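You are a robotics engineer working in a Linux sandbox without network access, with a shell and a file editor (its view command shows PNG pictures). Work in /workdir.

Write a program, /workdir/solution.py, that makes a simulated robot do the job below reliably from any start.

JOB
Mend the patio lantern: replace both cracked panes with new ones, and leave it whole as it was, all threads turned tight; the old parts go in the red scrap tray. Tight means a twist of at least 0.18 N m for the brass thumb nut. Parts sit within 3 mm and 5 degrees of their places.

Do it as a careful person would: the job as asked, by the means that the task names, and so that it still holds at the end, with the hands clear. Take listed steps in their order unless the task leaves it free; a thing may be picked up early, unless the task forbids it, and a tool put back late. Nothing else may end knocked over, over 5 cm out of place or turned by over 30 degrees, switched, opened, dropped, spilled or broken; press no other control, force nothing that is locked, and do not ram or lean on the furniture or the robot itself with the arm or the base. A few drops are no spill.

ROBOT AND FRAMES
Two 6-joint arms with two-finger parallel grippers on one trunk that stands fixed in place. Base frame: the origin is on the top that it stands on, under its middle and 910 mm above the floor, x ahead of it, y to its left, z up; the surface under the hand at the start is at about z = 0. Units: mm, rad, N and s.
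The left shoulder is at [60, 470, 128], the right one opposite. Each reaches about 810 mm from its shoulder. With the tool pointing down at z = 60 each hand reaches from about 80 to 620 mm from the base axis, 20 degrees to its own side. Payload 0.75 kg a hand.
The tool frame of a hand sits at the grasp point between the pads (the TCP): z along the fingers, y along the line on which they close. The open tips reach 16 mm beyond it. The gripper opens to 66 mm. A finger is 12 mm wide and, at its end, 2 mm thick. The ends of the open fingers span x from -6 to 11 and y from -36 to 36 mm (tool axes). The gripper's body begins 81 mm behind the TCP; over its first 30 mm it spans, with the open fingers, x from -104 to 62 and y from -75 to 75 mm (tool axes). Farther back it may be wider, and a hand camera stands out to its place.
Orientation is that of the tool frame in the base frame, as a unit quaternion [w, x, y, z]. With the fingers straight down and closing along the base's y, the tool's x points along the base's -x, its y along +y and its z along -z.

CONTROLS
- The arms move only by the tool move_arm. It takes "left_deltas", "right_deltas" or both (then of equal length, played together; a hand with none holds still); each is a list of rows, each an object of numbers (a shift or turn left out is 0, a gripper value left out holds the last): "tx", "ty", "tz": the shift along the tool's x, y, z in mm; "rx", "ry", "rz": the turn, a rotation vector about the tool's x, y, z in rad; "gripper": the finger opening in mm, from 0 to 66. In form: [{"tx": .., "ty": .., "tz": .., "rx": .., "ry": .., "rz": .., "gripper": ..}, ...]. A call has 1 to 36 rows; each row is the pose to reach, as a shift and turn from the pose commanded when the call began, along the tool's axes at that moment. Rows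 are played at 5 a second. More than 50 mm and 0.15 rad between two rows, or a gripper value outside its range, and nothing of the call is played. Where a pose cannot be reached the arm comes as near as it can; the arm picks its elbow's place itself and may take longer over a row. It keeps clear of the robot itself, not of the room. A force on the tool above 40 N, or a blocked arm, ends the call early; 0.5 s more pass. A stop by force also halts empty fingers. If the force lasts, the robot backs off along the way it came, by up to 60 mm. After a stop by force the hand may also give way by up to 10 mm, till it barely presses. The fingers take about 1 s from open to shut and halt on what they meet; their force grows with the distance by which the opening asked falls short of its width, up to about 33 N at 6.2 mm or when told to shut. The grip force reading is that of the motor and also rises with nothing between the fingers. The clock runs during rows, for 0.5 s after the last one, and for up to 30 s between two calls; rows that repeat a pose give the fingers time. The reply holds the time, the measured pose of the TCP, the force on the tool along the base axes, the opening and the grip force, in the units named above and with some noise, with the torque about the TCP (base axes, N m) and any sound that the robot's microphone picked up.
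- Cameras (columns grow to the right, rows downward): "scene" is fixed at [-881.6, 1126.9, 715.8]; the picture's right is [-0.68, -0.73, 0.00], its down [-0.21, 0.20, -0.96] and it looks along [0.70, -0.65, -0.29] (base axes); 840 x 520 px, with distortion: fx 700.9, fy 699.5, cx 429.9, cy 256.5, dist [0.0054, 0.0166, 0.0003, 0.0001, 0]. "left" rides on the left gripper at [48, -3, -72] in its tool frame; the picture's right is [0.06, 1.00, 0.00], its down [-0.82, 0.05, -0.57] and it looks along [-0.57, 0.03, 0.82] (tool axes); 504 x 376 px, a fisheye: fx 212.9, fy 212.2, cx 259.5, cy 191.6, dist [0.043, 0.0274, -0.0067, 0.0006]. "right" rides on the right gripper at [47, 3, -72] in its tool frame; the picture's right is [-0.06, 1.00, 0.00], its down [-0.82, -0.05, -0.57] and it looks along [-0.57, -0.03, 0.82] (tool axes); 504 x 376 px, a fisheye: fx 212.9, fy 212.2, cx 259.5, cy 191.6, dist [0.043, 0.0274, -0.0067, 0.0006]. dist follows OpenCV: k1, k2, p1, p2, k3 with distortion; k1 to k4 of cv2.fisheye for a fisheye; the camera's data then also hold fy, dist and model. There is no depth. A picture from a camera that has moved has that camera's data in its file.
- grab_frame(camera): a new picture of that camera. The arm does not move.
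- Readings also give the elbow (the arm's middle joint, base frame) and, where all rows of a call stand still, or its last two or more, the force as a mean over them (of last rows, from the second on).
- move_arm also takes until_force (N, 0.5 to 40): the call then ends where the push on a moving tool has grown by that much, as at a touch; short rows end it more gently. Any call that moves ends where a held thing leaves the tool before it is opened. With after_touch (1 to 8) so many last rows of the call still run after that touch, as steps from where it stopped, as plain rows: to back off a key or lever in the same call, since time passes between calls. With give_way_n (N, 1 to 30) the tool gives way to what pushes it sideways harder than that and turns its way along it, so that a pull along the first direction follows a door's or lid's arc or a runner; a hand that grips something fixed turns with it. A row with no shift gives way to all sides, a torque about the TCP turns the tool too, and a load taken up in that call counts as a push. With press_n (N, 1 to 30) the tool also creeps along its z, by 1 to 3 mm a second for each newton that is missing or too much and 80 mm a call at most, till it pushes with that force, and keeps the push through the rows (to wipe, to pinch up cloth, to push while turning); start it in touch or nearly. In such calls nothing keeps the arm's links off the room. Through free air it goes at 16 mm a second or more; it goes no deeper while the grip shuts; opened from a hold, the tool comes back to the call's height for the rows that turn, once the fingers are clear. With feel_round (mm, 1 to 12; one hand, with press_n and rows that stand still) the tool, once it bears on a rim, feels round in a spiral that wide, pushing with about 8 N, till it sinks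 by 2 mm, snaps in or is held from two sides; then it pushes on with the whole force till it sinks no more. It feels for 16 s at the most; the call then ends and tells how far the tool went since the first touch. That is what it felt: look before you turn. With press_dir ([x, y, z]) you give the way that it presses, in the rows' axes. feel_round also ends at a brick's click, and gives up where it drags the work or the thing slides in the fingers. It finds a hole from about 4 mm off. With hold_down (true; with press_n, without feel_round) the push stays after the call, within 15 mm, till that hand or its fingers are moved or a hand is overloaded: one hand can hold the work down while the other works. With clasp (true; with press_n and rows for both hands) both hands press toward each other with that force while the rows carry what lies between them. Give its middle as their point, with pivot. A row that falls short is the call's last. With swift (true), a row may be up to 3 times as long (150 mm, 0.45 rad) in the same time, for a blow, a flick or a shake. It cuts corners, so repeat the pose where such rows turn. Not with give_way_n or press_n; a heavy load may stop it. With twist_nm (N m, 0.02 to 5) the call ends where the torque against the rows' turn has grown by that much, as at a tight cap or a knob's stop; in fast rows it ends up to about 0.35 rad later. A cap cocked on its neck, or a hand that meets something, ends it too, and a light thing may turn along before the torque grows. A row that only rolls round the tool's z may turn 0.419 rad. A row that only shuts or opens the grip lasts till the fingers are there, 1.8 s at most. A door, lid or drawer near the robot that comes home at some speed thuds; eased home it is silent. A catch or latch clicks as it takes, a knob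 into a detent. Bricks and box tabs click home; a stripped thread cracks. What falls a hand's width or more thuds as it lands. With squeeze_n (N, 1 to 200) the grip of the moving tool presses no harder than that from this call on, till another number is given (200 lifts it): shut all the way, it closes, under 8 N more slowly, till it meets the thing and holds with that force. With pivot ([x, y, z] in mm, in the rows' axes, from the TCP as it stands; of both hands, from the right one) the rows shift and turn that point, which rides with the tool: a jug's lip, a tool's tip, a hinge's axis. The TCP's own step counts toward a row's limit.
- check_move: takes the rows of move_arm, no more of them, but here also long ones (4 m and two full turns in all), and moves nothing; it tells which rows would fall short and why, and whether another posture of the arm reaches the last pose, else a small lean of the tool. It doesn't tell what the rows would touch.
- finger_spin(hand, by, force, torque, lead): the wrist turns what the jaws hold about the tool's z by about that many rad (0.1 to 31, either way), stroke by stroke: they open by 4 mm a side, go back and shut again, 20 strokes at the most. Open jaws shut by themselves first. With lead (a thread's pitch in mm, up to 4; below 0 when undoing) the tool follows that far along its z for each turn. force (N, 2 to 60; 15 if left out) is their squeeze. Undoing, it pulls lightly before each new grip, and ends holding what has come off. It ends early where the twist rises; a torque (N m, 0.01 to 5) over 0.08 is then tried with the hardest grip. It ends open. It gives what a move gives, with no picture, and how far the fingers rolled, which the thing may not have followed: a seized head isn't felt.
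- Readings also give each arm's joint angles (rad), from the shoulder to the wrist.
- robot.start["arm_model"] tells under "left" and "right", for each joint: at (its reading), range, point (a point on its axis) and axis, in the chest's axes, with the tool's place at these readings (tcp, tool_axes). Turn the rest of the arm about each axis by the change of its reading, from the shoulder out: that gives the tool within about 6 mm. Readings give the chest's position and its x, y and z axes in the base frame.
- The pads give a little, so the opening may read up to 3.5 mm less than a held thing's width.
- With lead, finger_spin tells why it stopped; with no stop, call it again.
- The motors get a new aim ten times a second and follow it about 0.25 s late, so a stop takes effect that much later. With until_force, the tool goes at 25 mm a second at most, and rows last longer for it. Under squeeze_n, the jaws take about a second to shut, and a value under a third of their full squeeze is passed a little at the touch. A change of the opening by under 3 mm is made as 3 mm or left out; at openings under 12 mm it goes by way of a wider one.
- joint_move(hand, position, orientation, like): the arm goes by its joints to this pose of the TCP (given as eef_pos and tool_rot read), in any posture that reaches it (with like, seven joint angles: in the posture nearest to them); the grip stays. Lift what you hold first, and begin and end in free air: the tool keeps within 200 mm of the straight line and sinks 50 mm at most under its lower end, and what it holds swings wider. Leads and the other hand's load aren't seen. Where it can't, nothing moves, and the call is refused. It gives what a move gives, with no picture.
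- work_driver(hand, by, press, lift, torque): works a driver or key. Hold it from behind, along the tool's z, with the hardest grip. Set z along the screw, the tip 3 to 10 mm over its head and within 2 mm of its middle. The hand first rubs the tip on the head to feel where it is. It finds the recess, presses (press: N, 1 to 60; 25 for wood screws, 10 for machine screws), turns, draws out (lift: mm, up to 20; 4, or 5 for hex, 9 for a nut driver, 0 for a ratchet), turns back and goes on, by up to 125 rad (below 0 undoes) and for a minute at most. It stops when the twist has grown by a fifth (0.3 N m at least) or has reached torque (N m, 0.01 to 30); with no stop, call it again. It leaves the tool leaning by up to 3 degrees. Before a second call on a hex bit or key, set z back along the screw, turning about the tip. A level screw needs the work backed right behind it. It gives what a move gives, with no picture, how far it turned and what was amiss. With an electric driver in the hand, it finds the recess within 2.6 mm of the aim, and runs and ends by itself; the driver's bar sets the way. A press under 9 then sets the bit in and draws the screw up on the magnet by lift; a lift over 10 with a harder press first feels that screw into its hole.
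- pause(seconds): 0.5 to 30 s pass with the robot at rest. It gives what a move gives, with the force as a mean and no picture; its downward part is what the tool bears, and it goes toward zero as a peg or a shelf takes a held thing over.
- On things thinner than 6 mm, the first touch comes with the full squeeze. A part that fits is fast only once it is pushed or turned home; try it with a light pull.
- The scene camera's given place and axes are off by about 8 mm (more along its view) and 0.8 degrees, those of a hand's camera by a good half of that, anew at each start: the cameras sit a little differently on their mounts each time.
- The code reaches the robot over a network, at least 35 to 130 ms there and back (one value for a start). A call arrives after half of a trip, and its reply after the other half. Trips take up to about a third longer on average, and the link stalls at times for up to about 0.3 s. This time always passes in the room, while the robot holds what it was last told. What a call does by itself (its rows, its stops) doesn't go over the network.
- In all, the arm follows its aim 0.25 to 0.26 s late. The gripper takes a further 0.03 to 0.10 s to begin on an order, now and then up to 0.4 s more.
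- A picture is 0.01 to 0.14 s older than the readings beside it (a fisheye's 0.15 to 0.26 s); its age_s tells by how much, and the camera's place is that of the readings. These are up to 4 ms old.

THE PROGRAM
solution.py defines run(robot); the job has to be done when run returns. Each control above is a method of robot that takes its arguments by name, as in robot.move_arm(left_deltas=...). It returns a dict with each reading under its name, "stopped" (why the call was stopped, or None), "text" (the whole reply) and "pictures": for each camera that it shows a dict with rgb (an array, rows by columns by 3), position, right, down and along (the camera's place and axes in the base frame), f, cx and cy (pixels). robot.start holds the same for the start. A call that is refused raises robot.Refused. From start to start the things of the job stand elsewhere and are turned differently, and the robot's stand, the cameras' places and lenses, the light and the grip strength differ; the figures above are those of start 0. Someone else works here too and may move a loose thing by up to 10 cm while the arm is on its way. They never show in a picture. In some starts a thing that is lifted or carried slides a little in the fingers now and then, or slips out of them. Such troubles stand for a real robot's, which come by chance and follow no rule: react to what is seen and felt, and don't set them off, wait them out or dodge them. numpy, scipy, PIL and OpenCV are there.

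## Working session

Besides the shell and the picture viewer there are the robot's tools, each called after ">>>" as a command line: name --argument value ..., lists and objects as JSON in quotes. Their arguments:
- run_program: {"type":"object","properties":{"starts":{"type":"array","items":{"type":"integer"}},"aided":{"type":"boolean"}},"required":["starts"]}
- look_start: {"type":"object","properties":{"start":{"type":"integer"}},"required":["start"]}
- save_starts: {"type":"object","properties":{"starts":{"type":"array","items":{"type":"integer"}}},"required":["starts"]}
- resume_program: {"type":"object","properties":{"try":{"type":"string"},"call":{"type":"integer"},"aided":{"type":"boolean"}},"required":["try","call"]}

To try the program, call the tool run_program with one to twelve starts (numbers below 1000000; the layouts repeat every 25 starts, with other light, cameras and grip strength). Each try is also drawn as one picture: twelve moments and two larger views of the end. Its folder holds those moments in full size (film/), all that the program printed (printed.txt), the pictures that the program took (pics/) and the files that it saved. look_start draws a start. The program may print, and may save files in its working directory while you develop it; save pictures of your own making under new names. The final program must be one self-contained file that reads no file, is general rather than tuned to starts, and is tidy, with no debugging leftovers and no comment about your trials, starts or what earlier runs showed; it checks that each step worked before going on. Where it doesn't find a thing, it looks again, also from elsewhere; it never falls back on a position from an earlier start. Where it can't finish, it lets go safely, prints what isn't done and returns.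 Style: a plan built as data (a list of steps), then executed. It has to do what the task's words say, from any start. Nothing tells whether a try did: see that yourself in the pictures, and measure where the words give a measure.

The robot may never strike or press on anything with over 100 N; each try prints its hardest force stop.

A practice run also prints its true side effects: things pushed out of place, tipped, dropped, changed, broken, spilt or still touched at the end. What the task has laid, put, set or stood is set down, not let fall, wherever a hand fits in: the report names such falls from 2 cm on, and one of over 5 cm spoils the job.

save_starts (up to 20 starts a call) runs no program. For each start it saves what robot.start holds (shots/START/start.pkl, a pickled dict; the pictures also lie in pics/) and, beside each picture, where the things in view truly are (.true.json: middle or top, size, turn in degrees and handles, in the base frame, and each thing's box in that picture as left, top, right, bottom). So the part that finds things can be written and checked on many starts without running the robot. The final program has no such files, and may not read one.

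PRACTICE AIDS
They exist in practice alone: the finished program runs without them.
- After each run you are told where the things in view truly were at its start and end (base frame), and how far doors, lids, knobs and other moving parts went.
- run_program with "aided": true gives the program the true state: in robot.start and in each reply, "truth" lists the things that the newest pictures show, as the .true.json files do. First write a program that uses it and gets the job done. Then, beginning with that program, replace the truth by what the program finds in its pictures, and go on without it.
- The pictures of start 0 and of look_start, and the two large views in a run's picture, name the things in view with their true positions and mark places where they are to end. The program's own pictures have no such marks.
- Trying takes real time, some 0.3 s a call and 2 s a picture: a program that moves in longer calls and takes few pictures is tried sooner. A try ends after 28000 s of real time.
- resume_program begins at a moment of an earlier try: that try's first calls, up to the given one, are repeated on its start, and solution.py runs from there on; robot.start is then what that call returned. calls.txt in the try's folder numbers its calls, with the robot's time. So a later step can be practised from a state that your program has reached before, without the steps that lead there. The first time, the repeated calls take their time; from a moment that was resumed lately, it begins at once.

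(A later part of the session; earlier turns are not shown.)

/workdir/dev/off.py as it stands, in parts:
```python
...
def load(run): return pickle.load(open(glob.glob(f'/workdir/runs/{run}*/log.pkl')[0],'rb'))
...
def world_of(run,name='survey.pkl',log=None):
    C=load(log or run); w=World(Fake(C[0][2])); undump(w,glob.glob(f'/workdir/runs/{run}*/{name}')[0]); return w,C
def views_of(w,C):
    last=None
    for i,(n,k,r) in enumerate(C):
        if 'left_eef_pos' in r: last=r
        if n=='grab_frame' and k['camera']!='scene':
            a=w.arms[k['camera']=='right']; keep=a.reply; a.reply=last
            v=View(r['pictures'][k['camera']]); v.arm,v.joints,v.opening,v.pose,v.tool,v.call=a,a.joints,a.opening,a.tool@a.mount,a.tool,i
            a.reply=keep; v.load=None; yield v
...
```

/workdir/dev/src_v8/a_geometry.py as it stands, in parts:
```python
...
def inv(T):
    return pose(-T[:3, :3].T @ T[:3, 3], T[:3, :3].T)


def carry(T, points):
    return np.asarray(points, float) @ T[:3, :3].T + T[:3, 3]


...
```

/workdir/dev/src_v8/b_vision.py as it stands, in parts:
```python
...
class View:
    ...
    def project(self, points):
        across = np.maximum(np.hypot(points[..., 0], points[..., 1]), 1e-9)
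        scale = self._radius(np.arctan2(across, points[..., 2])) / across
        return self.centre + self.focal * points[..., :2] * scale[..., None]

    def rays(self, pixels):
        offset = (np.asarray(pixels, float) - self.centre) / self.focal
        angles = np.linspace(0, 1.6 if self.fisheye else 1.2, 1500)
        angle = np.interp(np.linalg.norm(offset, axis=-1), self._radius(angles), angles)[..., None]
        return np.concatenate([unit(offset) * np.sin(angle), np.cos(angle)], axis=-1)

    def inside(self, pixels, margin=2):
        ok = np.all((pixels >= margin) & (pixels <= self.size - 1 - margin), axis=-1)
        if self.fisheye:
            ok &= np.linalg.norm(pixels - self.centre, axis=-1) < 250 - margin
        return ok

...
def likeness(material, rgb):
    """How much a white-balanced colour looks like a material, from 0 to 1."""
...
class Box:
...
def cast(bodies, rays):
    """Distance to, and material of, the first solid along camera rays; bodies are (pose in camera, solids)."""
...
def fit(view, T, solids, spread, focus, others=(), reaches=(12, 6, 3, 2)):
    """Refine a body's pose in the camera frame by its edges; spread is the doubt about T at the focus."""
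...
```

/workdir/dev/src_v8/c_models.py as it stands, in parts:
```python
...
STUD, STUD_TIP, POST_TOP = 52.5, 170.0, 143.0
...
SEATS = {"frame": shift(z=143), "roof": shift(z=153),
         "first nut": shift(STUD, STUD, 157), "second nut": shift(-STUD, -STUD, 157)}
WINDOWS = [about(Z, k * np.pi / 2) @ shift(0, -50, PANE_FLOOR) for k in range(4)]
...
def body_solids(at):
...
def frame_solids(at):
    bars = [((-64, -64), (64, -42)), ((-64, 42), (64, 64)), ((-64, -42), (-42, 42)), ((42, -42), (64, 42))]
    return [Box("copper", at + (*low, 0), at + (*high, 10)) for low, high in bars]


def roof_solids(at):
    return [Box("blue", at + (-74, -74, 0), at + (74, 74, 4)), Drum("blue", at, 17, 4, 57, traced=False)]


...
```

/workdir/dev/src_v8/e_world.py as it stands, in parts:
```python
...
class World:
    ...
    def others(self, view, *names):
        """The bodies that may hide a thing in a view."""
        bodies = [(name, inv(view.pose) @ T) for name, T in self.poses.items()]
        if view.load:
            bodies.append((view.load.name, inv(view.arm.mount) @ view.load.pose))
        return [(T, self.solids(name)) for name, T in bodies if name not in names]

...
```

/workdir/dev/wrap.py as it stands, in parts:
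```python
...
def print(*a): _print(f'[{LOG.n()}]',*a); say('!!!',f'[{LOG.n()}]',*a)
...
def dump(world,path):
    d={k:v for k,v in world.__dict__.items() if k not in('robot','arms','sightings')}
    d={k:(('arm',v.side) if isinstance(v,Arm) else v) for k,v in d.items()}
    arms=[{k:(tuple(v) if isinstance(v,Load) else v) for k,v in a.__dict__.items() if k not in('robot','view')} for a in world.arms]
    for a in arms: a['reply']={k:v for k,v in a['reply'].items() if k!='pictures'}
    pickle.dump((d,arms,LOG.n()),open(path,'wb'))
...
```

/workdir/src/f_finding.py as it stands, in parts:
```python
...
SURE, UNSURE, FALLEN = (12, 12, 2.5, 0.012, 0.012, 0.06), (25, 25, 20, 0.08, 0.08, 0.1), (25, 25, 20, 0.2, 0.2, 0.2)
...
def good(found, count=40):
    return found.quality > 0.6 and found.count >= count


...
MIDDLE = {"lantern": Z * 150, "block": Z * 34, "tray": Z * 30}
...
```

View /workdir/dev/m.png

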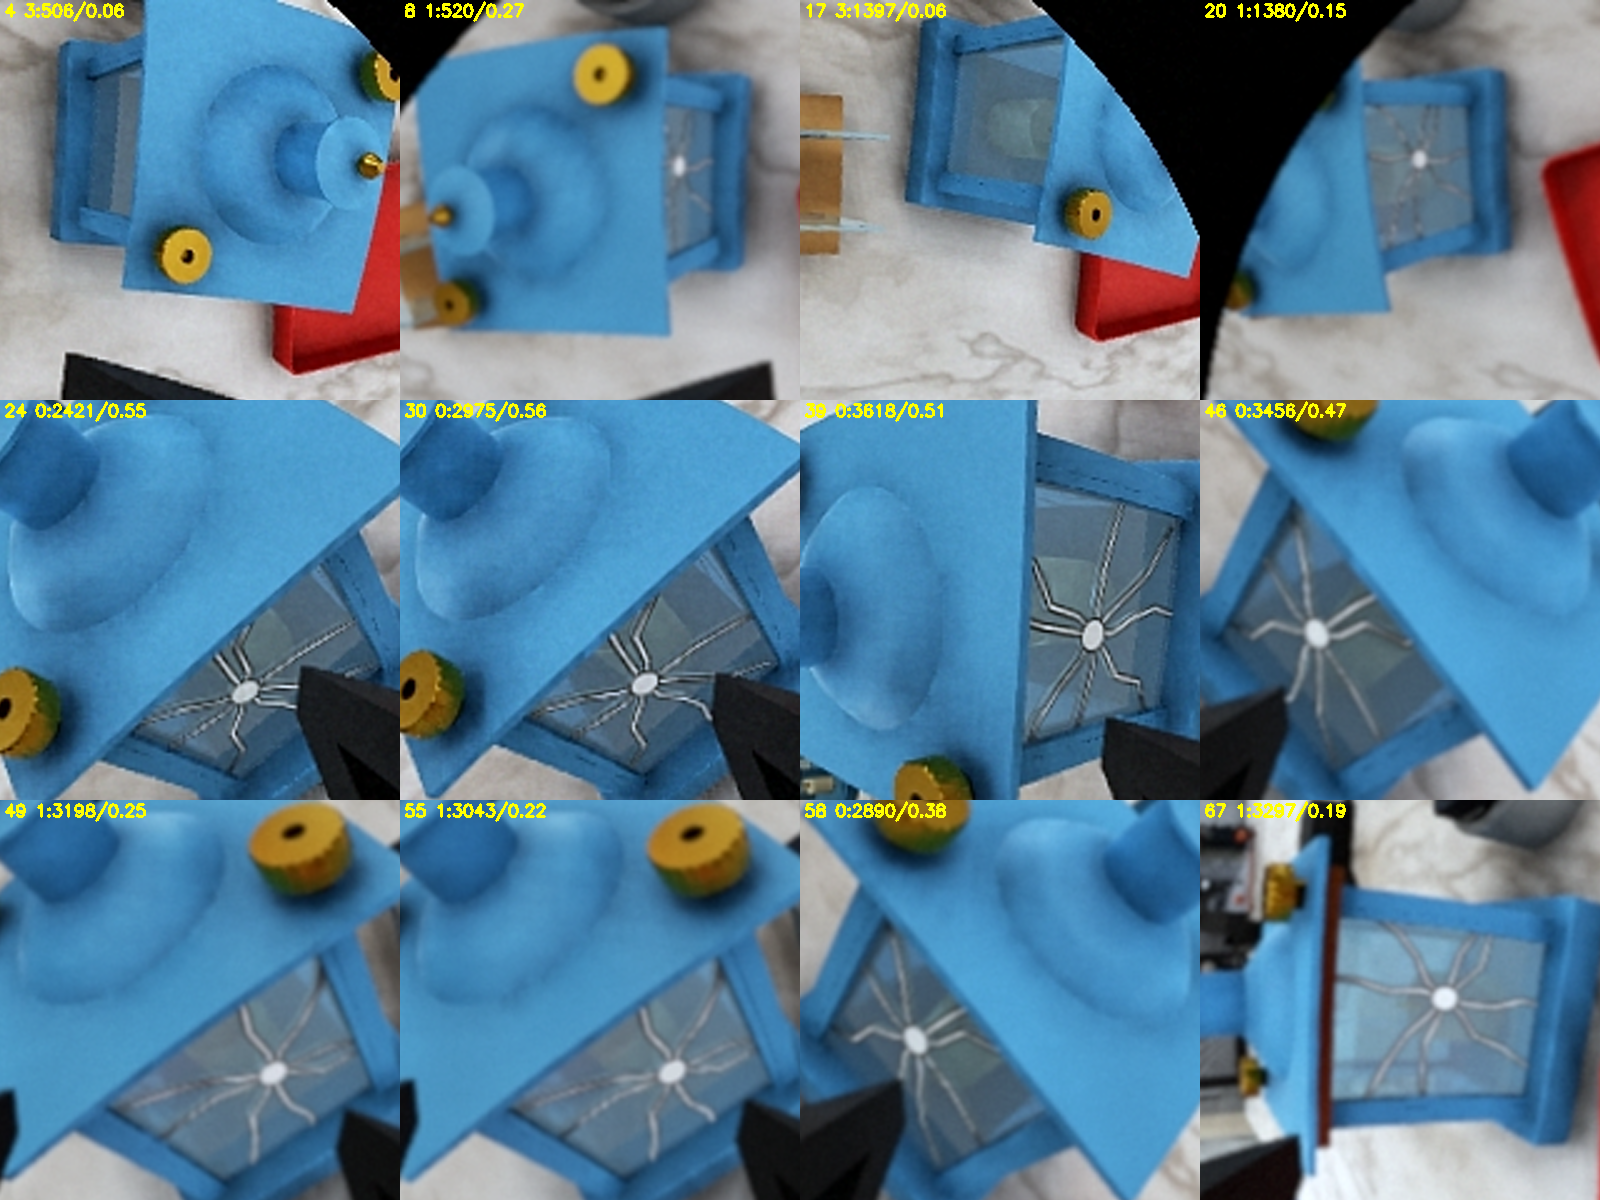

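```bash
cd /workdir && cat > dev/t82.py <<'EOF'
exec(open('/workdir/dev/off.py').read())
import os
part=int(sys.argv[1]); data=[]
runs=[os.path.basename(d) for p in ('033','035','044','047','048') for d in sorted(glob.glob(f'/workdir/runs/{p}_*'))]
for run in runs[part::2]:
    if not os.path.exists(f'/workdir/runs/{run}/step1.pkl'): continue
    w,C=world_of(run,'step1.pkl')
    if run=='048_start101': cracked,n={0,1},71
    elif not os.path.exists(f'/workdir/runs/{run}/step2.pkl'): continue
    else: d,_,n=pickle.load(open(f'/workdir/runs/{run}/step2.pkl','rb')); cracked=d['cracked']
    for v in views_of(w,C[:n+1]):
        f=fit(v,inv(v.pose)@w.poses['lantern'],w.solids('lantern'),SURE,MIDDLE['lantern'],w.others(v,'lantern'))
        if not good(f): continue
        T=f.pose
        solids = body_solids(np.zeros(3)) + [Box("blue", (-48, -48, 28), (48, 48, POST_TOP))]
        solids += roof_solids(SEATS["roof"][:3, 3]) + frame_solids(SEATS["frame"][:3, 3])
        windows = [(T @ W, [Box(f"pane {k}", (-40, -1.5, 14), (40, 1.5, 100))]) for k, W in enumerate(WINDOWS)]
        pixels = np.stack(np.meshgrid(*map(np.arange, v.size)), axis=-1)
        _, found = cast([(T, solids), *windows, *w.others(v, "lantern")], v.rays(pixels))
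        square = np.ones((5, 5), np.uint8)
        hidden = cv2.morphologyEx((likeness("black", v.rgb) > 0.5).astype(np.uint8), cv2.MORPH_OPEN, square)
        for k in range(4):
            m=cv2.erode(((found == f"pane {k}") & (hidden == 0) & v.inside(pixels)).astype(np.uint8), square) > 0
            if m.sum()>200:
                ys,xs=np.nonzero(m); s=np.s_[max(ys.min()-15,0):ys.max()+16,max(xs.min()-15,0):xs.max()+16]
                W=T@WINDOWS[k]; spot=v.project(carry(W,(0,-1.5,56)))
                data.append(dict(run=run,call=v.call,k=k,cracked=k in cracked,rgb=v.rgb[s].copy(),mask=m[s].copy(),eye=inv(W)[:3,3]))
pickle.dump(data,open(f'/workdir/dev/cracks{part}.pkl','wb')); print(len(data))
EOF
(python3 dev/t82.py 0 & python3 dev/t82.py 1; wait)
```

```text
Still running in the background as job /tmp/bash_jobs.1000/cb6e546a2b09 (pid 11548).
```

```bash
cd /workdir && cat > dev/t83.py <<'EOF'
exec(open('/workdir/dev/off.py').read())
D=pickle.load(open('dev/cracks0.pkl','rb'))+pickle.load(open('dev/cracks1.pkl','rb'))
print(len(D))
def th(l,n): return cv2.morphologyEx(l, cv2.MORPH_TOPHAT, np.ones((n,n),np.uint8))
def measures(d):
    rgb,m=d['rgb'],d['mask']; light=cv2.GaussianBlur(rgb[...,0],(0,0),0.6); out={}
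    out['old']=np.percentile((th(light,5)/(cv2.blur(light,(9,9))+1e-3))[m],97)
    l1=cv2.GaussianBlur(rgb[...,0],(0,0),1.0)
    for n in (7,11,15):
        t=th(l1,n)
        out[f'abs{n}max']=t[m].max(); out[f'abs{n}p99']=np.percentile(t[m],99)
        r=t/(np.median(l1[m])); out[f'rel{n}max']=r[m].max(); out[f'rel{n}p99']=np.percentile(r[m],99); out[f'rel{n}p95']=np.percentile(r[m],95)
    out['red']=l1[m].max()
    return out
M=[measures(d) for d in D]
for lo,hi in ((500,1000),(1000,2000),(2000,1e9)):
    print('area',lo,hi)
    for key in M[0]:
        c=np.array([m[key] for m,d in zip(M,D) if d['cracked'] and lo<d['mask'].sum()<=hi]); s=np.array([m[key] for m,d in zip(M,D) if not d['cracked'] and lo<d['mask'].sum()<=hi])
        print(f'  {key:10} cracked n{len(c)}',np.percentile(c,[0,2,10,50]),f' sound n{len(s)}',np.percentile(s,[50,90,98,100]),'ratio %.2f'%(c.min()/s.max()))
EOF
python3 dev/t83.py
```

```text
794
area 500 1000
  old        cracked n68 [0.15 0.19 0.27 0.39]  sound n83 [0.06 0.14 0.31 0.45] ratio 0.34
  abs7max    cracked n68 [0.34 0.37 0.4  0.48]  sound n83 [0.08 0.2  0.26 0.36] ratio 0.93
  abs7p99    cracked n68 [0.24 0.28 0.32 0.41]  sound n83 [0.05 0.16 0.24 0.34] ratio 0.70
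  rel7max    cracked n68 [0.62 0.69 0.82 1.07]  sound n83 [0.18 0.47 0.77 0.86] ratio 0.72
  rel7p99    cracked n68 [0.51 0.53 0.65 0.93]  sound n83 [0.12 0.38 0.74 0.8 ] ratio 0.63
  rel7p95    cracked n68 [0.12 0.16 0.21 0.38]  sound n83 [0.08 0.26 0.63 0.7 ] ratio 0.18
  abs11max   cracked n68 [0.37 0.41 0.44 0.57]  sound n83 [0.12 0.28 0.32 0.44] ratio 0.85
  abs11p99   cracked n68 [0.27 0.31 0.36 0.48]  sound n83 [0.1  0.27 0.31 0.41] ratio 0.64
  rel11max   cracked n68 [0.68 0.81 0.92 1.3 ]  sound n83 [0.29 0.73 0.97 1.03] ratio 0.66
  rel11p99   cracked n68 [0.57 0.58 0.74 1.1 ]  sound n83 [0.24 0.7  0.93 0.98] ratio 0.58
  rel11p95   cracked n68 [0.2  0.23 0.28 0.52]  sound n83 [0.16 0.56 0.86 0.9 ] ratio 0.22
  abs15max   cracked n68 [0.41 0.44 0.48 0.6 ]  sound n83 [0.15 0.31 0.36 0.46] ratio 0.89
  abs15p99   cracked n68 [0.28 0.32 0.38 0.53]  sound n83 [0.14 0.3  0.34 0.43] ratio 0.65
  rel15max   cracked n68 [0.81 0.88 0.97 1.36]  sound n83 [0.34 0.76 1.06 1.09] ratio 0.75
  rel15p99   cracked n68 [0.57 0.65 0.82 1.21]  sound n83 [0.32 0.73 0.99 1.08] ratio 0.53
  rel15p95   cracked n68 [0.23 0.26 0.33 0.64]  sound n83 [0.27 0.65 0.91 1.02] ratio 0.23
  red        cracked n68 [0.77 0.82 0.88 0.99]  sound n83 [0.53 0.66 0.72 0.77] ratio 1.00
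area 1000 2000
  old        cracked n79 [0.15 0.18 0.21 0.34]  sound n94 [0.05 0.07 0.08 0.1 ] ratio 1.56
  abs7max    cracked n79 [0.34 0.39 0.42 0.49]  sound n94 [0.07 0.14 0.16 0.18] ratio 1.90
  abs7p99    cracked n79 [0.15 0.29 0.32 0.38]  sound n94 [0.04 0.07 0.1  0.12] ratio 1.32
  rel7max    cracked n79 [0.68 0.73 0.83 1.07]  sound n94 [0.15 0.3  0.36 0.38] ratio 1.77
  rel7p99    cracked n79 [0.29 0.57 0.64 0.85]  sound n94 [0.1  0.16 0.19 0.22] ratio 1.32
  rel7p95    cracked n79 [0.11 0.12 0.17 0.27]  sound n94 [0.06 0.08 0.1  0.1 ] ratio 1.04
  abs11max   cracked n79 [0.45 0.47 0.5  0.58]  sound n94 [0.1  0.23 0.29 0.33] ratio 1.37
  abs11p99   cracked n79 [0.19 0.35 0.37 0.48]  sound n94 [0.07 0.17 0.2  0.24] ratio 0.78
  rel11max   cracked n79 [0.85 0.89 1.   1.23]  sound n94 [0.23 0.49 0.6  0.63] ratio 1.35
  rel11p99   cracked n79 [0.35 0.67 0.76 1.04]  sound n94 [0.17 0.37 0.41 0.45] ratio 0.78
  rel11p95   cracked n79 [0.15 0.18 0.21 0.36]  sound n94 [0.12 0.21 0.23 0.3 ] ratio 0.49
  abs15max   cracked n79 [0.46 0.48 0.52 0.6 ]  sound n94 [0.15 0.26 0.34 0.37] ratio 1.23
  abs15p99   cracked n79 [0.21 0.36 0.38 0.49]  sound n94 [0.1  0.25 0.29 0.34] ratio 0.63
  rel15max   cracked n79 [0.85 0.92 1.02 1.31]  sound n94 [0.34 0.55 0.67 0.72] ratio 1.19
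  rel15p99   cracked n79 [0.4  0.69 0.77 1.11]  sound n94 [0.24 0.52 0.61 0.66] ratio 0.60
  rel15p95   cracked n79 [0.18 0.23 0.28 0.42]  sound n94 [0.18 0.37 0.48 0.49] ratio 0.37
  red        cracked n79 [0.82 0.91 0.95 1.02]  sound n94 [0.54 0.62 0.67 0.69] ratio 1.18
area 2000 1000000000.0
  old        cracked n184 [0.19 0.23 0.28 0.43]  sound n153 [0.05 0.06 0.07 0.12] ratio 1.62
  abs7max    cracked n184 [0.27 0.29 0.32 0.39]  sound n153 [0.07 0.11 0.13 0.14] ratio 1.88
  abs7p99    cracked n184 [0.21 0.22 0.25 0.31]  sound n153 [0.03 0.05 0.06 0.09] ratio 2.39
  rel7max    cracked n184 [0.47 0.57 0.7  0.86]  sound n153 [0.16 0.25 0.28 0.31] ratio 1.49
  rel7p99    cracked n184 [0.33 0.44 0.54 0.69]  sound n153 [0.08 0.11 0.13 0.17] ratio 1.91
  rel7p95    cracked n184 [0.16 0.21 0.25 0.35]  sound n153 [0.04 0.06 0.08 0.1 ] ratio 1.69
  abs11max   cracked n184 [0.39 0.49 0.54 0.6 ]  sound n153 [0.13 0.2  0.23 0.24] ratio 1.60
  abs11p99   cracked n184 [0.32 0.41 0.45 0.52]  sound n153 [0.06 0.11 0.13 0.14] ratio 2.34
  rel11max   cracked n184 [0.8  0.9  1.11 1.32]  sound n153 [0.28 0.43 0.49 0.52] ratio 1.54
  rel11p99   cracked n184 [0.66 0.76 0.92 1.14]  sound n153 [0.14 0.24 0.27 0.28] ratio 2.34
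  rel11p95   cracked n184 [0.2  0.26 0.31 0.42]  sound n153 [0.08 0.12 0.14 0.16] ratio 1.25
  abs15max   cracked n184 [0.5  0.52 0.57 0.64]  sound n153 [0.19 0.25 0.3  0.34] ratio 1.47
  abs15p99   cracked n184 [0.42 0.43 0.48 0.56]  sound n153 [0.1  0.18 0.21 0.23] ratio 1.84
  rel15max   cracked n184 [0.94 0.99 1.17 1.39]  sound n153 [0.42 0.52 0.59 0.66] ratio 1.42
  rel15p99   cracked n184 [0.78 0.84 0.97 1.19]  sound n153 [0.22 0.38 0.43 0.45] ratio 1.73
  rel15p95   cracked n184 [0.21 0.29 0.33 0.45]  sound n153 [0.13 0.19 0.22 0.25] ratio 0.86
  red        cracked n184 [0.9  0.95 1.02 1.08]  sound n153 [0.55 0.62 0.65 0.7 ] ratio 1.28
```

```bash
cd /workdir && ls src dev | head -150 && wc -l src/*.py && cat src/f_finding.py
```

```text
dev:
D.pkl
L.pkl
base0.py
cracks0.pkl
cracks1.pkl
cur.py
e1.py
e2.py
e3.py
e30.py
e31.py
e32.py
e33.py
e34.py
e35.py
e36.py
e4.py
e5.py
e6.py
e7.py
ed.py
exp1.py
exp10.py
exp11.py
exp12.py
exp13.py
exp14.py
exp15.py
exp16.py
exp2.py
exp3.py
exp4.py
exp5.py
exp6.py
exp7.py
exp8.py
exp9.py
exp_common.py
fallen.png
full.py
layouts.py
lib.py
m.png
mk.sh
mont.py
nutm.py
nuts.pkl
o1.txt
o2.txt
off.py
p_body.py
p_feel.py
p_out.py
p_trim.py
panes.pkl
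rec.py
res.py
sc0.png
sc1.png
show.py
src_v1
src_v2
src_v3
src_v4
src_v5
src_v6
src_v7
src_v8
sv.py
t1.py
t10.py
t11.py
t12.py
t13.py
t14.py
t2.py
t20.py
t21.py
t22.py
t23.py
t24.py
t25.py
t26.py
t27.py
t28.py
t3.py
t30.py
t31.py
t32.py
t33.py
t34.py
t35.py
t4.py
t40.py
t5.py
t50.py
t51.py
t52.py
t53.py
t54.py
t6.py
t60.py
t61.py
t62.py
t63.py
t64.py
t65.py
t66.py
t67.py
t68.py
t69.py
t7.py
t70.py
t71.py
t72.py
t73.py
t74.py
t75.py
t76.py
t77.py
t78.py
t79.py
t8.py
t80.py
t81.py
t82.py
t83.py
t9.py
tru.py
vis.py
wrap.py
x1.py
x2.py
x3.py
x4.py
x5.py
x6.py
z1.png
z2.png

src:
a_geometry.py
b_vision.py
c_models.py
d_arm.py
e_world.py
f_finding.py
g_handling.py
h_walking.py
   148 src/a_geometry.py
   293 src/b_vision.py
   115 src/c_models.py
   227 src/d_arm.py
   173 src/e_world.py
   327 src/f_finding.py
   195 src/g_handling.py
   161 src/h_walking.py
   244 src/i_parts.py
   289 src/j_panes.py
    28 src/k_plan.py
    64 src/l_run.py
  2264 total

# ------------------------------------------------------------ finding things

SURE, UNSURE, FALLEN = (12, 12, 2.5, 0.012, 0.012, 0.06), (25, 25, 20, 0.08, 0.08, 0.1), (25, 25, 20, 0.2, 0.2, 0.2)
AIM = unit([-0.17, 0, 1])


def good(found, count=40):
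    return found.quality > 0.6 and found.count >= count


def patches(view, name, level, last, reach):
    """Patches of a thing's colour and size, if it stands at this level, within reach of its last pose."""
    kind = KINDS[name]
    return [at for at, width in blobs(view, kind.colour, level + kind.height)
            if 0.3 < width / kind.width < 2.2 and np.all((WORK_AREA[0] < at[:2]) & (at[:2] < WORK_AREA[1]))
            and (last is None or np.linalg.norm(at[:2] - last[:2, 3]) < reach)]


def recognise(world, view, name, focus, reach=160):
    """Fit a thing in a view: at its last place, else at any patch of its colour within reach of that."""
    kind, last, solids, others = KINDS[name], world.poses.get(name), world.solids(name), world.others(view, name)
    doubt = FALLEN if name in world.fallen else SURE if world.surveyed else UNSURE
    if last is not None:
        found = fit(view, inv(view.pose) @ last, solids, doubt, focus, others)
        if good(found) and found.quality > (0.72 if world.surveyed else 0.9):
            return found
    seeds = [flat(*at[:2], level, 0 if last is None else yaw_of(last))
             for level in ({0, last[2, 3]} if name in world.fallen else {0})
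             for at in patches(view, name, level, last, reach)]
    guesses = search(view, seeds[:6] + ([] if last is None else [last]), solids, kind.period, min(0.6 * kind.width, 63))
    if last is not None:
        period = np.pi / 2 if name in ("lantern", "block") and world.surveyed else kind.period
        guesses = [flat(*T[:3, 3], yaw_of(last) + wrap(yaw_of(T) - yaw_of(last), period)) for T in guesses]
    fits = [fit(view, inv(view.pose) @ T, solids, doubt, focus, others, (16, 10, 6, 3, 2)) for T in guesses[:6]]
    return max(filter(good, fits), key=lambda found: found.quality, default=None)


def match_nut(view, at, last):
    """How well the yellow patch at a point can be covered by a nut, and the nut's pose then.

    How it lies shows only in a full view from near by; in doubt it is taken to lie as at its last pose."""
    def shape(T):
        return cast([(camera @ T, solids)], rays)[1] == "brass"

    camera, eye, solids = inv(view.pose), view.pose[:3, 3], nut_solids(np.zeros(3))
    distance = np.linalg.norm(at - eye)
    steps = np.linspace(-20, 20, 40) * view.focal[0] / distance
    pixels = view.project(carry(camera, at)) + np.array(list(product(steps, steps)))
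    seen, rays = likeness("nut", view.colours(pixels)), view.rays(pixels)
    down = rays @ view.pose[:3, :3].T
    ground = eye + down * (at[2] - eye[2]) / np.minimum(down[:, 2:], -0.05)
    middle = np.average(ground, axis=0, weights=seen + 1e-6)
    place, known, matches = pose(middle - Z * NUT.height), max(NUT_LIES, key=lambda lie: lie[:3, 2] @ last[:3, 2]), []
    for lie in NUT_LIES:
        T = shift(*(middle - np.average(ground, axis=0, weights=shape(place @ lie) + 1e-6))[:2]) @ place @ lie
        covered = shape(T)
        overlap = 1 - np.abs(covered - seen).sum() / (covered + seen + 1e-6).sum()
        matches.append((overlap + 0.01 * np.isclose(lie[2, 2], known[2, 2]), T))
    score, T = max(matches, key=lambda match: match[0])
    return score, T if distance < 230 and view.inside(pixels).all() else place @ known


def find_nut(world, view, name, reach):
    """The pose of a loose nut, which may lie on the table, in the tray, on the block or on the roof."""
    eye, last = view.pose[:3, 3], world.poses[name]
    twins = [carry(T, Z * WHEEL) for other, T in world.placed().items() if other != name and KINDS[other] is NUT]
    spots = [at for level in (0.0, *LEDGES) if level < eye[2] - 60 for at in patches(view, name, level, last, reach)
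             if world.level(at) == level
             and all(np.linalg.norm(np.cross(twin - eye, unit(at - eye))) > 16 for twin in twins)]
    spots.sort(key=lambda at: np.linalg.norm(at - last[:3, 3]))
    score, T = max((match_nut(view, at, last) for at in spots[:6]), key=lambda match: match[0], default=(0, None))
    return T if score > 0.8 else None


def find(world, view, name, focus, reach):
    """The pose of a thing as a view shows it, or None."""
    if KINDS[name] is NUT:
        return find_nut(world, view, name, reach)
    found = recognise(world, view, name, focus, reach)
    if found is None or name in world.fallen:
        return found and view.pose @ found.pose
    T = levelled(view.pose @ found.pose, focus)
    T[2, 3] = world.poses[name][2, 3] if name in PARTS else T[2, 3]
    return T


def viewpoints(world, arm, target, distances, elevations, room):
    """Postures from which the hand's camera sees a target between its fingers."""
    postures = []
    aside = np.cross(Y, AIM)
    for distance, elevation in product(distances, np.array(elevations) * DEG):
        for azimuth in np.arange(0, 360, 30 if elevation < 1.5 else 360) * DEG:
            toward = about(Z, azimuth) @ about(Y, np.pi / 2 + elevation)
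            for roll in np.arange(0, 360, 45) * DEG:
                R = (toward @ about(Z, roll))[:3, :3] @ np.array([aside, Y, AIM])
                q = arm.solve(pose(target - distance * R @ AIM - R @ arm.mount[:3, 3], R), 0.02)
                if q is not None and abs(q[3]) < 1.3:
                    postures.append(q)
    if not postures:
        return []
    return [q for q, gap in zip(postures, world.gaps(arm, postures, 66)) if gap > room]


def look_from(world, arm, q, gripper=66):
    world.travel(arm, forward(arm.side, q + arm.offsets), None if arm.load else gripper)
    return arm.look()


def overviews(world, arm, target):
    """Views of a target from above, beginning with the handiest one and then from well apart."""
    postures = viewpoints(world, arm, target, (280, 350), (90, 70, 50), 35)
    used = []
    while postures and len(used) < 4:
        def cost(q):
            spacing = min((np.linalg.norm(q - p) for p in used), default=0)
            return 3 * tilt_of(forward(arm.side, q) @ DOWN) + 0.2 * np.linalg.norm(q - arm.joints) - min(spacing, 2)
        used.append(postures.pop(int(np.argmin([cost(q) for q in postures]))))
        yield look_from(world, arm, used[-1])


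def table_views(world, centre):
    """Views of the whole table, from a point outward."""
    targets = [np.array([x, y, 0.0]) for x, y in product((170, 450), range(-625, 626, 250))]
    for target in sorted(targets, key=lambda target: np.linalg.norm(target - centre)):
        arm = min(world.arms, key=lambda arm: np.linalg.norm(target - shoulder(arm.side)))
        world.rest(world.other(arm))
        yield from islice(overviews(world, arm, target), 2)


def locate(world, arm, name, focus=(0, 0, 0), here=True):
    """Look at a thing and renew its pose; returns how far its focus was from where it was thought to be."""
    last = world.poses[name]

    def views():
        if here:
            yield arm.look()
        yield from overviews(world, arm, last[:3, 3] + Z * KINDS[name].height)
        if name in PARTS:
            yield from table_views(world, last[:3, 3])

    for attempt, view in enumerate(views()):
        T = find(world, view, name, focus, 160 * 1.8 ** max(attempt - 1, 0))
        if T is not None:
            world.poses[name] = T
            return apart(T, last, focus)
    raise Trouble(f"the {name} is not to be seen")


# --------------------------------------------------------------- calibration

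STATIONS = [(205, 190, 0, 66), (310, 200, 0, 40), (230, 320, 0, 22), (320, 150, 90, 66), (320, 420, 0, 66),
            (250, 150, -90, 66), (150, 260, 90, 66)]
MIDDLE = {"lantern": Z * 150, "block": Z * 34, "tray": Z * 30}
JOINT_DOUBT = 0.04
POSE_NOISE = np.array([0.9, 0.9, 0.9, 0.004, 0.004, 0.004])


def sightings_of(world, name, arm=None):
    """The sightings of a thing at its present place."""
    found = [s for s in world.sightings if s.name == name]
    return [s for s in found if s.stay == found[-1].stay and arm in (None, s.view.arm)]


def calibrate(world):
    """Fit the arms' joint offsets and the things' places to all sightings; returns the misfit of each.

    Offsets that no arm has count against the newest sighting."""
    stays = {(s.name, s.stay): flat(*carry(s.view.pose @ s.fit.pose, s.focus)[:2], 0, yaw_of(s.view.pose @ s.fit.pose))
             for s in world.sightings}
    noise = np.diag(POSE_NOISE ** 2)
    weights = [np.linalg.cholesky(np.linalg.inv(s.fit.covariance + noise)).T for s in world.sightings]

    def unpack(x):
        places = {stay: T @ flat(*d[:2], 0, d[2]) for (stay, T), d in zip(stays.items(), x[12:].reshape(-1, 3))}
        return dict(zip(world.arms, x[:12].reshape(2, 6))), places

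    def misfit(x):
        offsets, places = unpack(x)
        errors = []
        for s, weight in zip(world.sightings, weights):
            camera = forward(s.view.arm.side, s.view.joints + offsets[s.view.arm]) @ s.view.arm.mount
            focus = pose(s.focus)
            errors.append(weight @ twist(inv(camera @ s.fit.pose @ focus) @ places[s.name, s.stay] @ focus))
        return np.ravel(errors)

    x = np.zeros(12 + 3 * len(stays))
    spread = np.r_[np.full(12, JOINT_DOUBT), np.tile([100, 100, 0.5], len(stays))]
    for scale in (30, 3):
        x, _ = robust_solve(misfit, x, spread, scale, 1.0, 3)
    offsets, places = unpack(x)
    for arm in world.arms:
        arm.offsets = offsets[arm]
    for s in world.sightings:
        s.view.pose = forward(s.view.arm.side, s.view.joints + s.view.arm.offsets) @ s.view.arm.mount
        world.poses[s.name] = places[s.name, s.stay]
    misfits = np.linalg.norm(misfit(x).reshape(-1, 6), axis=1)
    misfits[-1:] += np.inf if np.abs(x[:12]).max() > 4 * JOINT_DOUBT else 0
    return misfits


def note(world, view, name):
    """Add a view of a thing to the calibration. Where views disagree, the thing has been moved or one is wrong."""
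    view.pose = forward(view.arm.side, view.joints + view.arm.offsets) @ view.arm.mount
    found, sightings = recognise(world, view, name, MIDDLE[name], 260), world.sightings
    if found is None:
        return False
    stay = max((s.stay for s in sightings if s.name == name), default=0)
    sightings.append(Sighting(view, name, stay, found, MIDDLE[name]))
    while (misfits := calibrate(world)).max(initial=0) > 12:
        worst = sightings[np.argmax(misfits)]
        if (worst.name, worst.stay) == (name, stay) and sightings[-1].fit is found and sightings[-1].stay == stay:
            sightings[-1] = sightings[-1]._replace(stay=stay + 1)
        else:
            del sightings[np.argmax(misfits)]
    return any(s.fit is found for s in sightings)


def most_telling(world, arm, postures):
    """The posture whose view of the lantern tells most about the arm's joint offsets."""
    target = carry(world.poses["lantern"], MIDDLE["lantern"])

    def information(q):
        J = np.vstack([screws(arm.side, q, target), np.eye(6)[[0, 1, 5]]]) / POSE_NOISE
        distance = np.linalg.norm(forward(arm.side, q)[:3, 3] - target)
        return J @ J.T / (1 + (distance / 150) ** 2)

    known = np.diag(np.r_[np.full(6, JOINT_DOUBT), 100, 100, 1] ** -2.0)
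    known = known + sum(information(s.view.joints) for s in sightings_of(world, "lantern", arm))
    return int(np.argmax([np.linalg.slogdet(known + information(q))[1] - 0.15 * abs(q[5] - arm.joints[5])
                          for q in postures]))


def first_looks(world):
    """Look over the table with both hands until the lantern, the block and the tray have been seen."""
    views = {arm: [] for arm in world.arms}
    for count, (x, y, yaw, opening) in enumerate(STATIONS):
        for arm in sorted(world.arms, key=lambda arm: abs(arm.tool[1, 3])):
            world.travel(arm, flat(x, -y * SIDE[arm.side], 325, yaw * DEG * SIDE[arm.side]) @ DOWN, opening)
            views[arm].append(arm.look())
        if count >= 2:
            for arm in world.arms:
                arm.mount = fit_mount(arm.side, views[arm])
            for name, arm in product([name for name in MIDDLE if name not in world.poses], world.arms):
                any(note(world, view, name) for view in views[arm][::-1])
            if set(MIDDLE) <= set(world.poses):
                return views
    raise Trouble("not to be seen: " + ", ".join(name for name in MIDDLE if name not in world.poses))


def survey(world):
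    """Find the things of the job, and learn how the arms and their cameras truly sit."""
    views = first_looks(world)
    for arm in sorted(world.arms, key=lambda arm: abs(arm.tool[1, 3])):
        world.rest(world.other(arm))
        postures = []
        for count in range(10):
            seen = len(sightings_of(world, "lantern", arm))
            if seen >= 7:
                break
            if count < 3:
                postures = viewpoints(world, arm, carry(world.poses["lantern"], Z * 125), (220, 280, 340),
                                      (90, 70, 55, 40), 40 if seen else 70)
            if postures:
                views[arm].append(look_from(world, arm, postures.pop(most_telling(world, arm, postures))))
                note(world, views[arm][-1], "lantern")
        for name in ("block", "tray"):
            if world.poses[name][1, 3] * SIDE[arm.side] < 80:
                any(note(world, view, name) for view in overviews(world, arm, carry(world.poses[name], MIDDLE[name])))
        arm.mount = fit_mount(arm.side, views[arm])
    calibrate(world)
    if min(len(sightings_of(world, "lantern", arm)) for arm in world.arms) < 4:
        raise Trouble("the lantern has not been seen well enough")
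    world.surveyed = True


# -------------------------------------------------------------------- cracks

def crack_marks(world, view, T):
    """For each window of the lantern at T in a view: how many pixels show it, and how strong its thin lines are."""
    solids = body_solids(np.zeros(3)) + [Box("blue", (-48, -48, 28), (48, 48, POST_TOP))]
    solids += roof_solids(SEATS["roof"][:3, 3]) + frame_solids(SEATS["frame"][:3, 3])
    windows = [(T @ W, [Box(f"pane {k}", (-40, -1.5, 14), (40, 1.5, 100))]) for k, W in enumerate(WINDOWS)]
    pixels = np.stack(np.meshgrid(*map(np.arange, view.size)), axis=-1)
    _, found = cast([(T, solids), *windows, *world.others(view, "lantern")], view.rays(pixels))
    square = np.ones((5, 5), np.uint8)
    hidden = cv2.morphologyEx((likeness("black", view.rgb) > 0.5).astype(np.uint8), cv2.MORPH_OPEN, square)
    light = cv2.GaussianBlur(view.rgb[..., 0], (0, 0), 0.6)
    lines = cv2.morphologyEx(light, cv2.MORPH_TOPHAT, square) / (cv2.blur(light, (9, 9)) + 1e-3)
    masks = [cv2.erode(((found == f"pane {k}") & (hidden == 0) & view.inside(pixels)).astype(np.uint8), square) > 0
             for k in range(len(WINDOWS))]
    return [(mask.sum(), np.percentile(lines[mask], 97) if mask.any() else 0.0) for mask in masks]


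def window_views(world, windows):
    """Further views from outside of the windows that are still in doubt."""
    for attempt, k, arm in product(range(2), range(len(WINDOWS)), world.arms):
        if k in windows():
            W = world.poses["lantern"] @ WINDOWS[k] @ shift(z=PANE_HEIGHT / 2)
            postures = viewpoints(world, arm, W[:3, 3], (180 + 50 * attempt, 280), (50, 38, 26), 35)
            facing = [-unit(carry(inv(W) @ forward(arm.side, q), arm.mount[:3, 3]))[1] for q in postures]
            if max(facing, default=0) > 0.45:
                world.rest(world.other(arm))
                view = look_from(world, arm, postures[int(np.argmax(facing))])
                found = recognise(world, view, "lantern", MIDDLE["lantern"])
                if found:
                    yield view, found.pose


def find_cracks(world):
    """Tell the two cracked panes from the two sound ones."""
    marks = [(0, 0.0)] * len(WINDOWS)

    def seen(low, high):
        return {k for k, (area, lines) in enumerate(marks) if area > 500 and low < lines <= high}

    def in_doubt():
        return set(range(len(WINDOWS))) - seen(0.28, np.inf) - seen(0, 0.16)

    known = [(s.view, s.fit.pose) for s in sightings_of(world, "lantern")]
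    for count, (view, T) in enumerate(chain(known, window_views(world, in_doubt)), 1):
        marks = list(map(max, marks, crack_marks(world, view, T)))
        cracked, sound = seen(0.28, np.inf), seen(0, 0.16)
        if count >= len(known) and max(len(cracked), len(sound)) == 2:
            world.cracked = cracked if len(cracked) == 2 else cracked | in_doubt()
            return
    raise Trouble("the cracked panes can't be told from the sound ones")
```

```bash
cd /workdir && cat dev/t83.py; cat dev/mk.sh; cat dev/full.py; cat dev/sv.py; cat dev/ed.py
```

```text
exec(open('/workdir/dev/off.py').read())
D=pickle.load(open('dev/cracks0.pkl','rb'))+pickle.load(open('dev/cracks1.pkl','rb'))
print(len(D))
def th(l,n): return cv2.morphologyEx(l, cv2.MORPH_TOPHAT, np.ones((n,n),np.uint8))
def measures(d):
    rgb,m=d['rgb'],d['mask']; light=cv2.GaussianBlur(rgb[...,0],(0,0),0.6); out={}
    out['old']=np.percentile((th(light,5)/(cv2.blur(light,(9,9))+1e-3))[m],97)
    l1=cv2.GaussianBlur(rgb[...,0],(0,0),1.0)
    for n in (7,11,15):
        t=th(l1,n)
        out[f'abs{n}max']=t[m].max(); out[f'abs{n}p99']=np.percentile(t[m],99)
        r=t/(np.median(l1[m])); out[f'rel{n}max']=r[m].max(); out[f'rel{n}p99']=np.percentile(r[m],99); out[f'rel{n}p95']=np.percentile(r[m],95)
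    out['red']=l1[m].max()
    return out
M=[measures(d) for d in D]
for lo,hi in ((500,1000),(1000,2000),(2000,1e9)):
    print('area',lo,hi)
    for key in M[0]:
        c=np.array([m[key] for m,d in zip(M,D) if d['cracked'] and lo<d['mask'].sum()<=hi]); s=np.array([m[key] for m,d in zip(M,D) if not d['cracked'] and lo<d['mask'].sum()<=hi])
        print(f'  {key:10} cracked n{len(c)}',np.percentile(c,[0,2,10,50]),f' sound n{len(s)}',np.percentile(s,[50,90,98,100]),'ratio %.2f'%(c.min()/s.max()))
cd /workdir; cat src/[a-z]_*.py dev/wrap.py "$@" > solution.py
def main(robot): steps(robot)
def main(robot):
    w=steps(robot,0,1)
    r=LOG.calls[0][2]
    say('stays',[(s.name[0],s.view.arm.side[0],s.stay) for s in w.sightings])
def sub(path,old,new,count=1):
    path='/workdir/'+path
    s=open(path).read(); assert old in s,(path,old); open(path,'w').write(s.replace(old,new,count))
def swap(path,name,new):
    "replace a top-level def (or method) by name"
    import re
    path='/workdir/'+path; s=open(path).read()
    m=re.search(r'^( *)def '+name+r'\(.*?(?=^\1\S|^\S|\Z)',s,re.S|re.M); assert m,name
    # extend: regex stops at the first line of the same or lower indent after the def line
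    start=m.start(); ind=m.group(1); lines=s[start:].split('\n'); n=1
    while n<len(lines) and (not lines[n].strip() or lines[n].startswith(ind+' ')): n+=1
    while not lines[n-1].strip(): n-=1
    open(path,'w').write(s[:start]+new.strip('\n')+'\n'+'\n'.join(lines[n:]))
```

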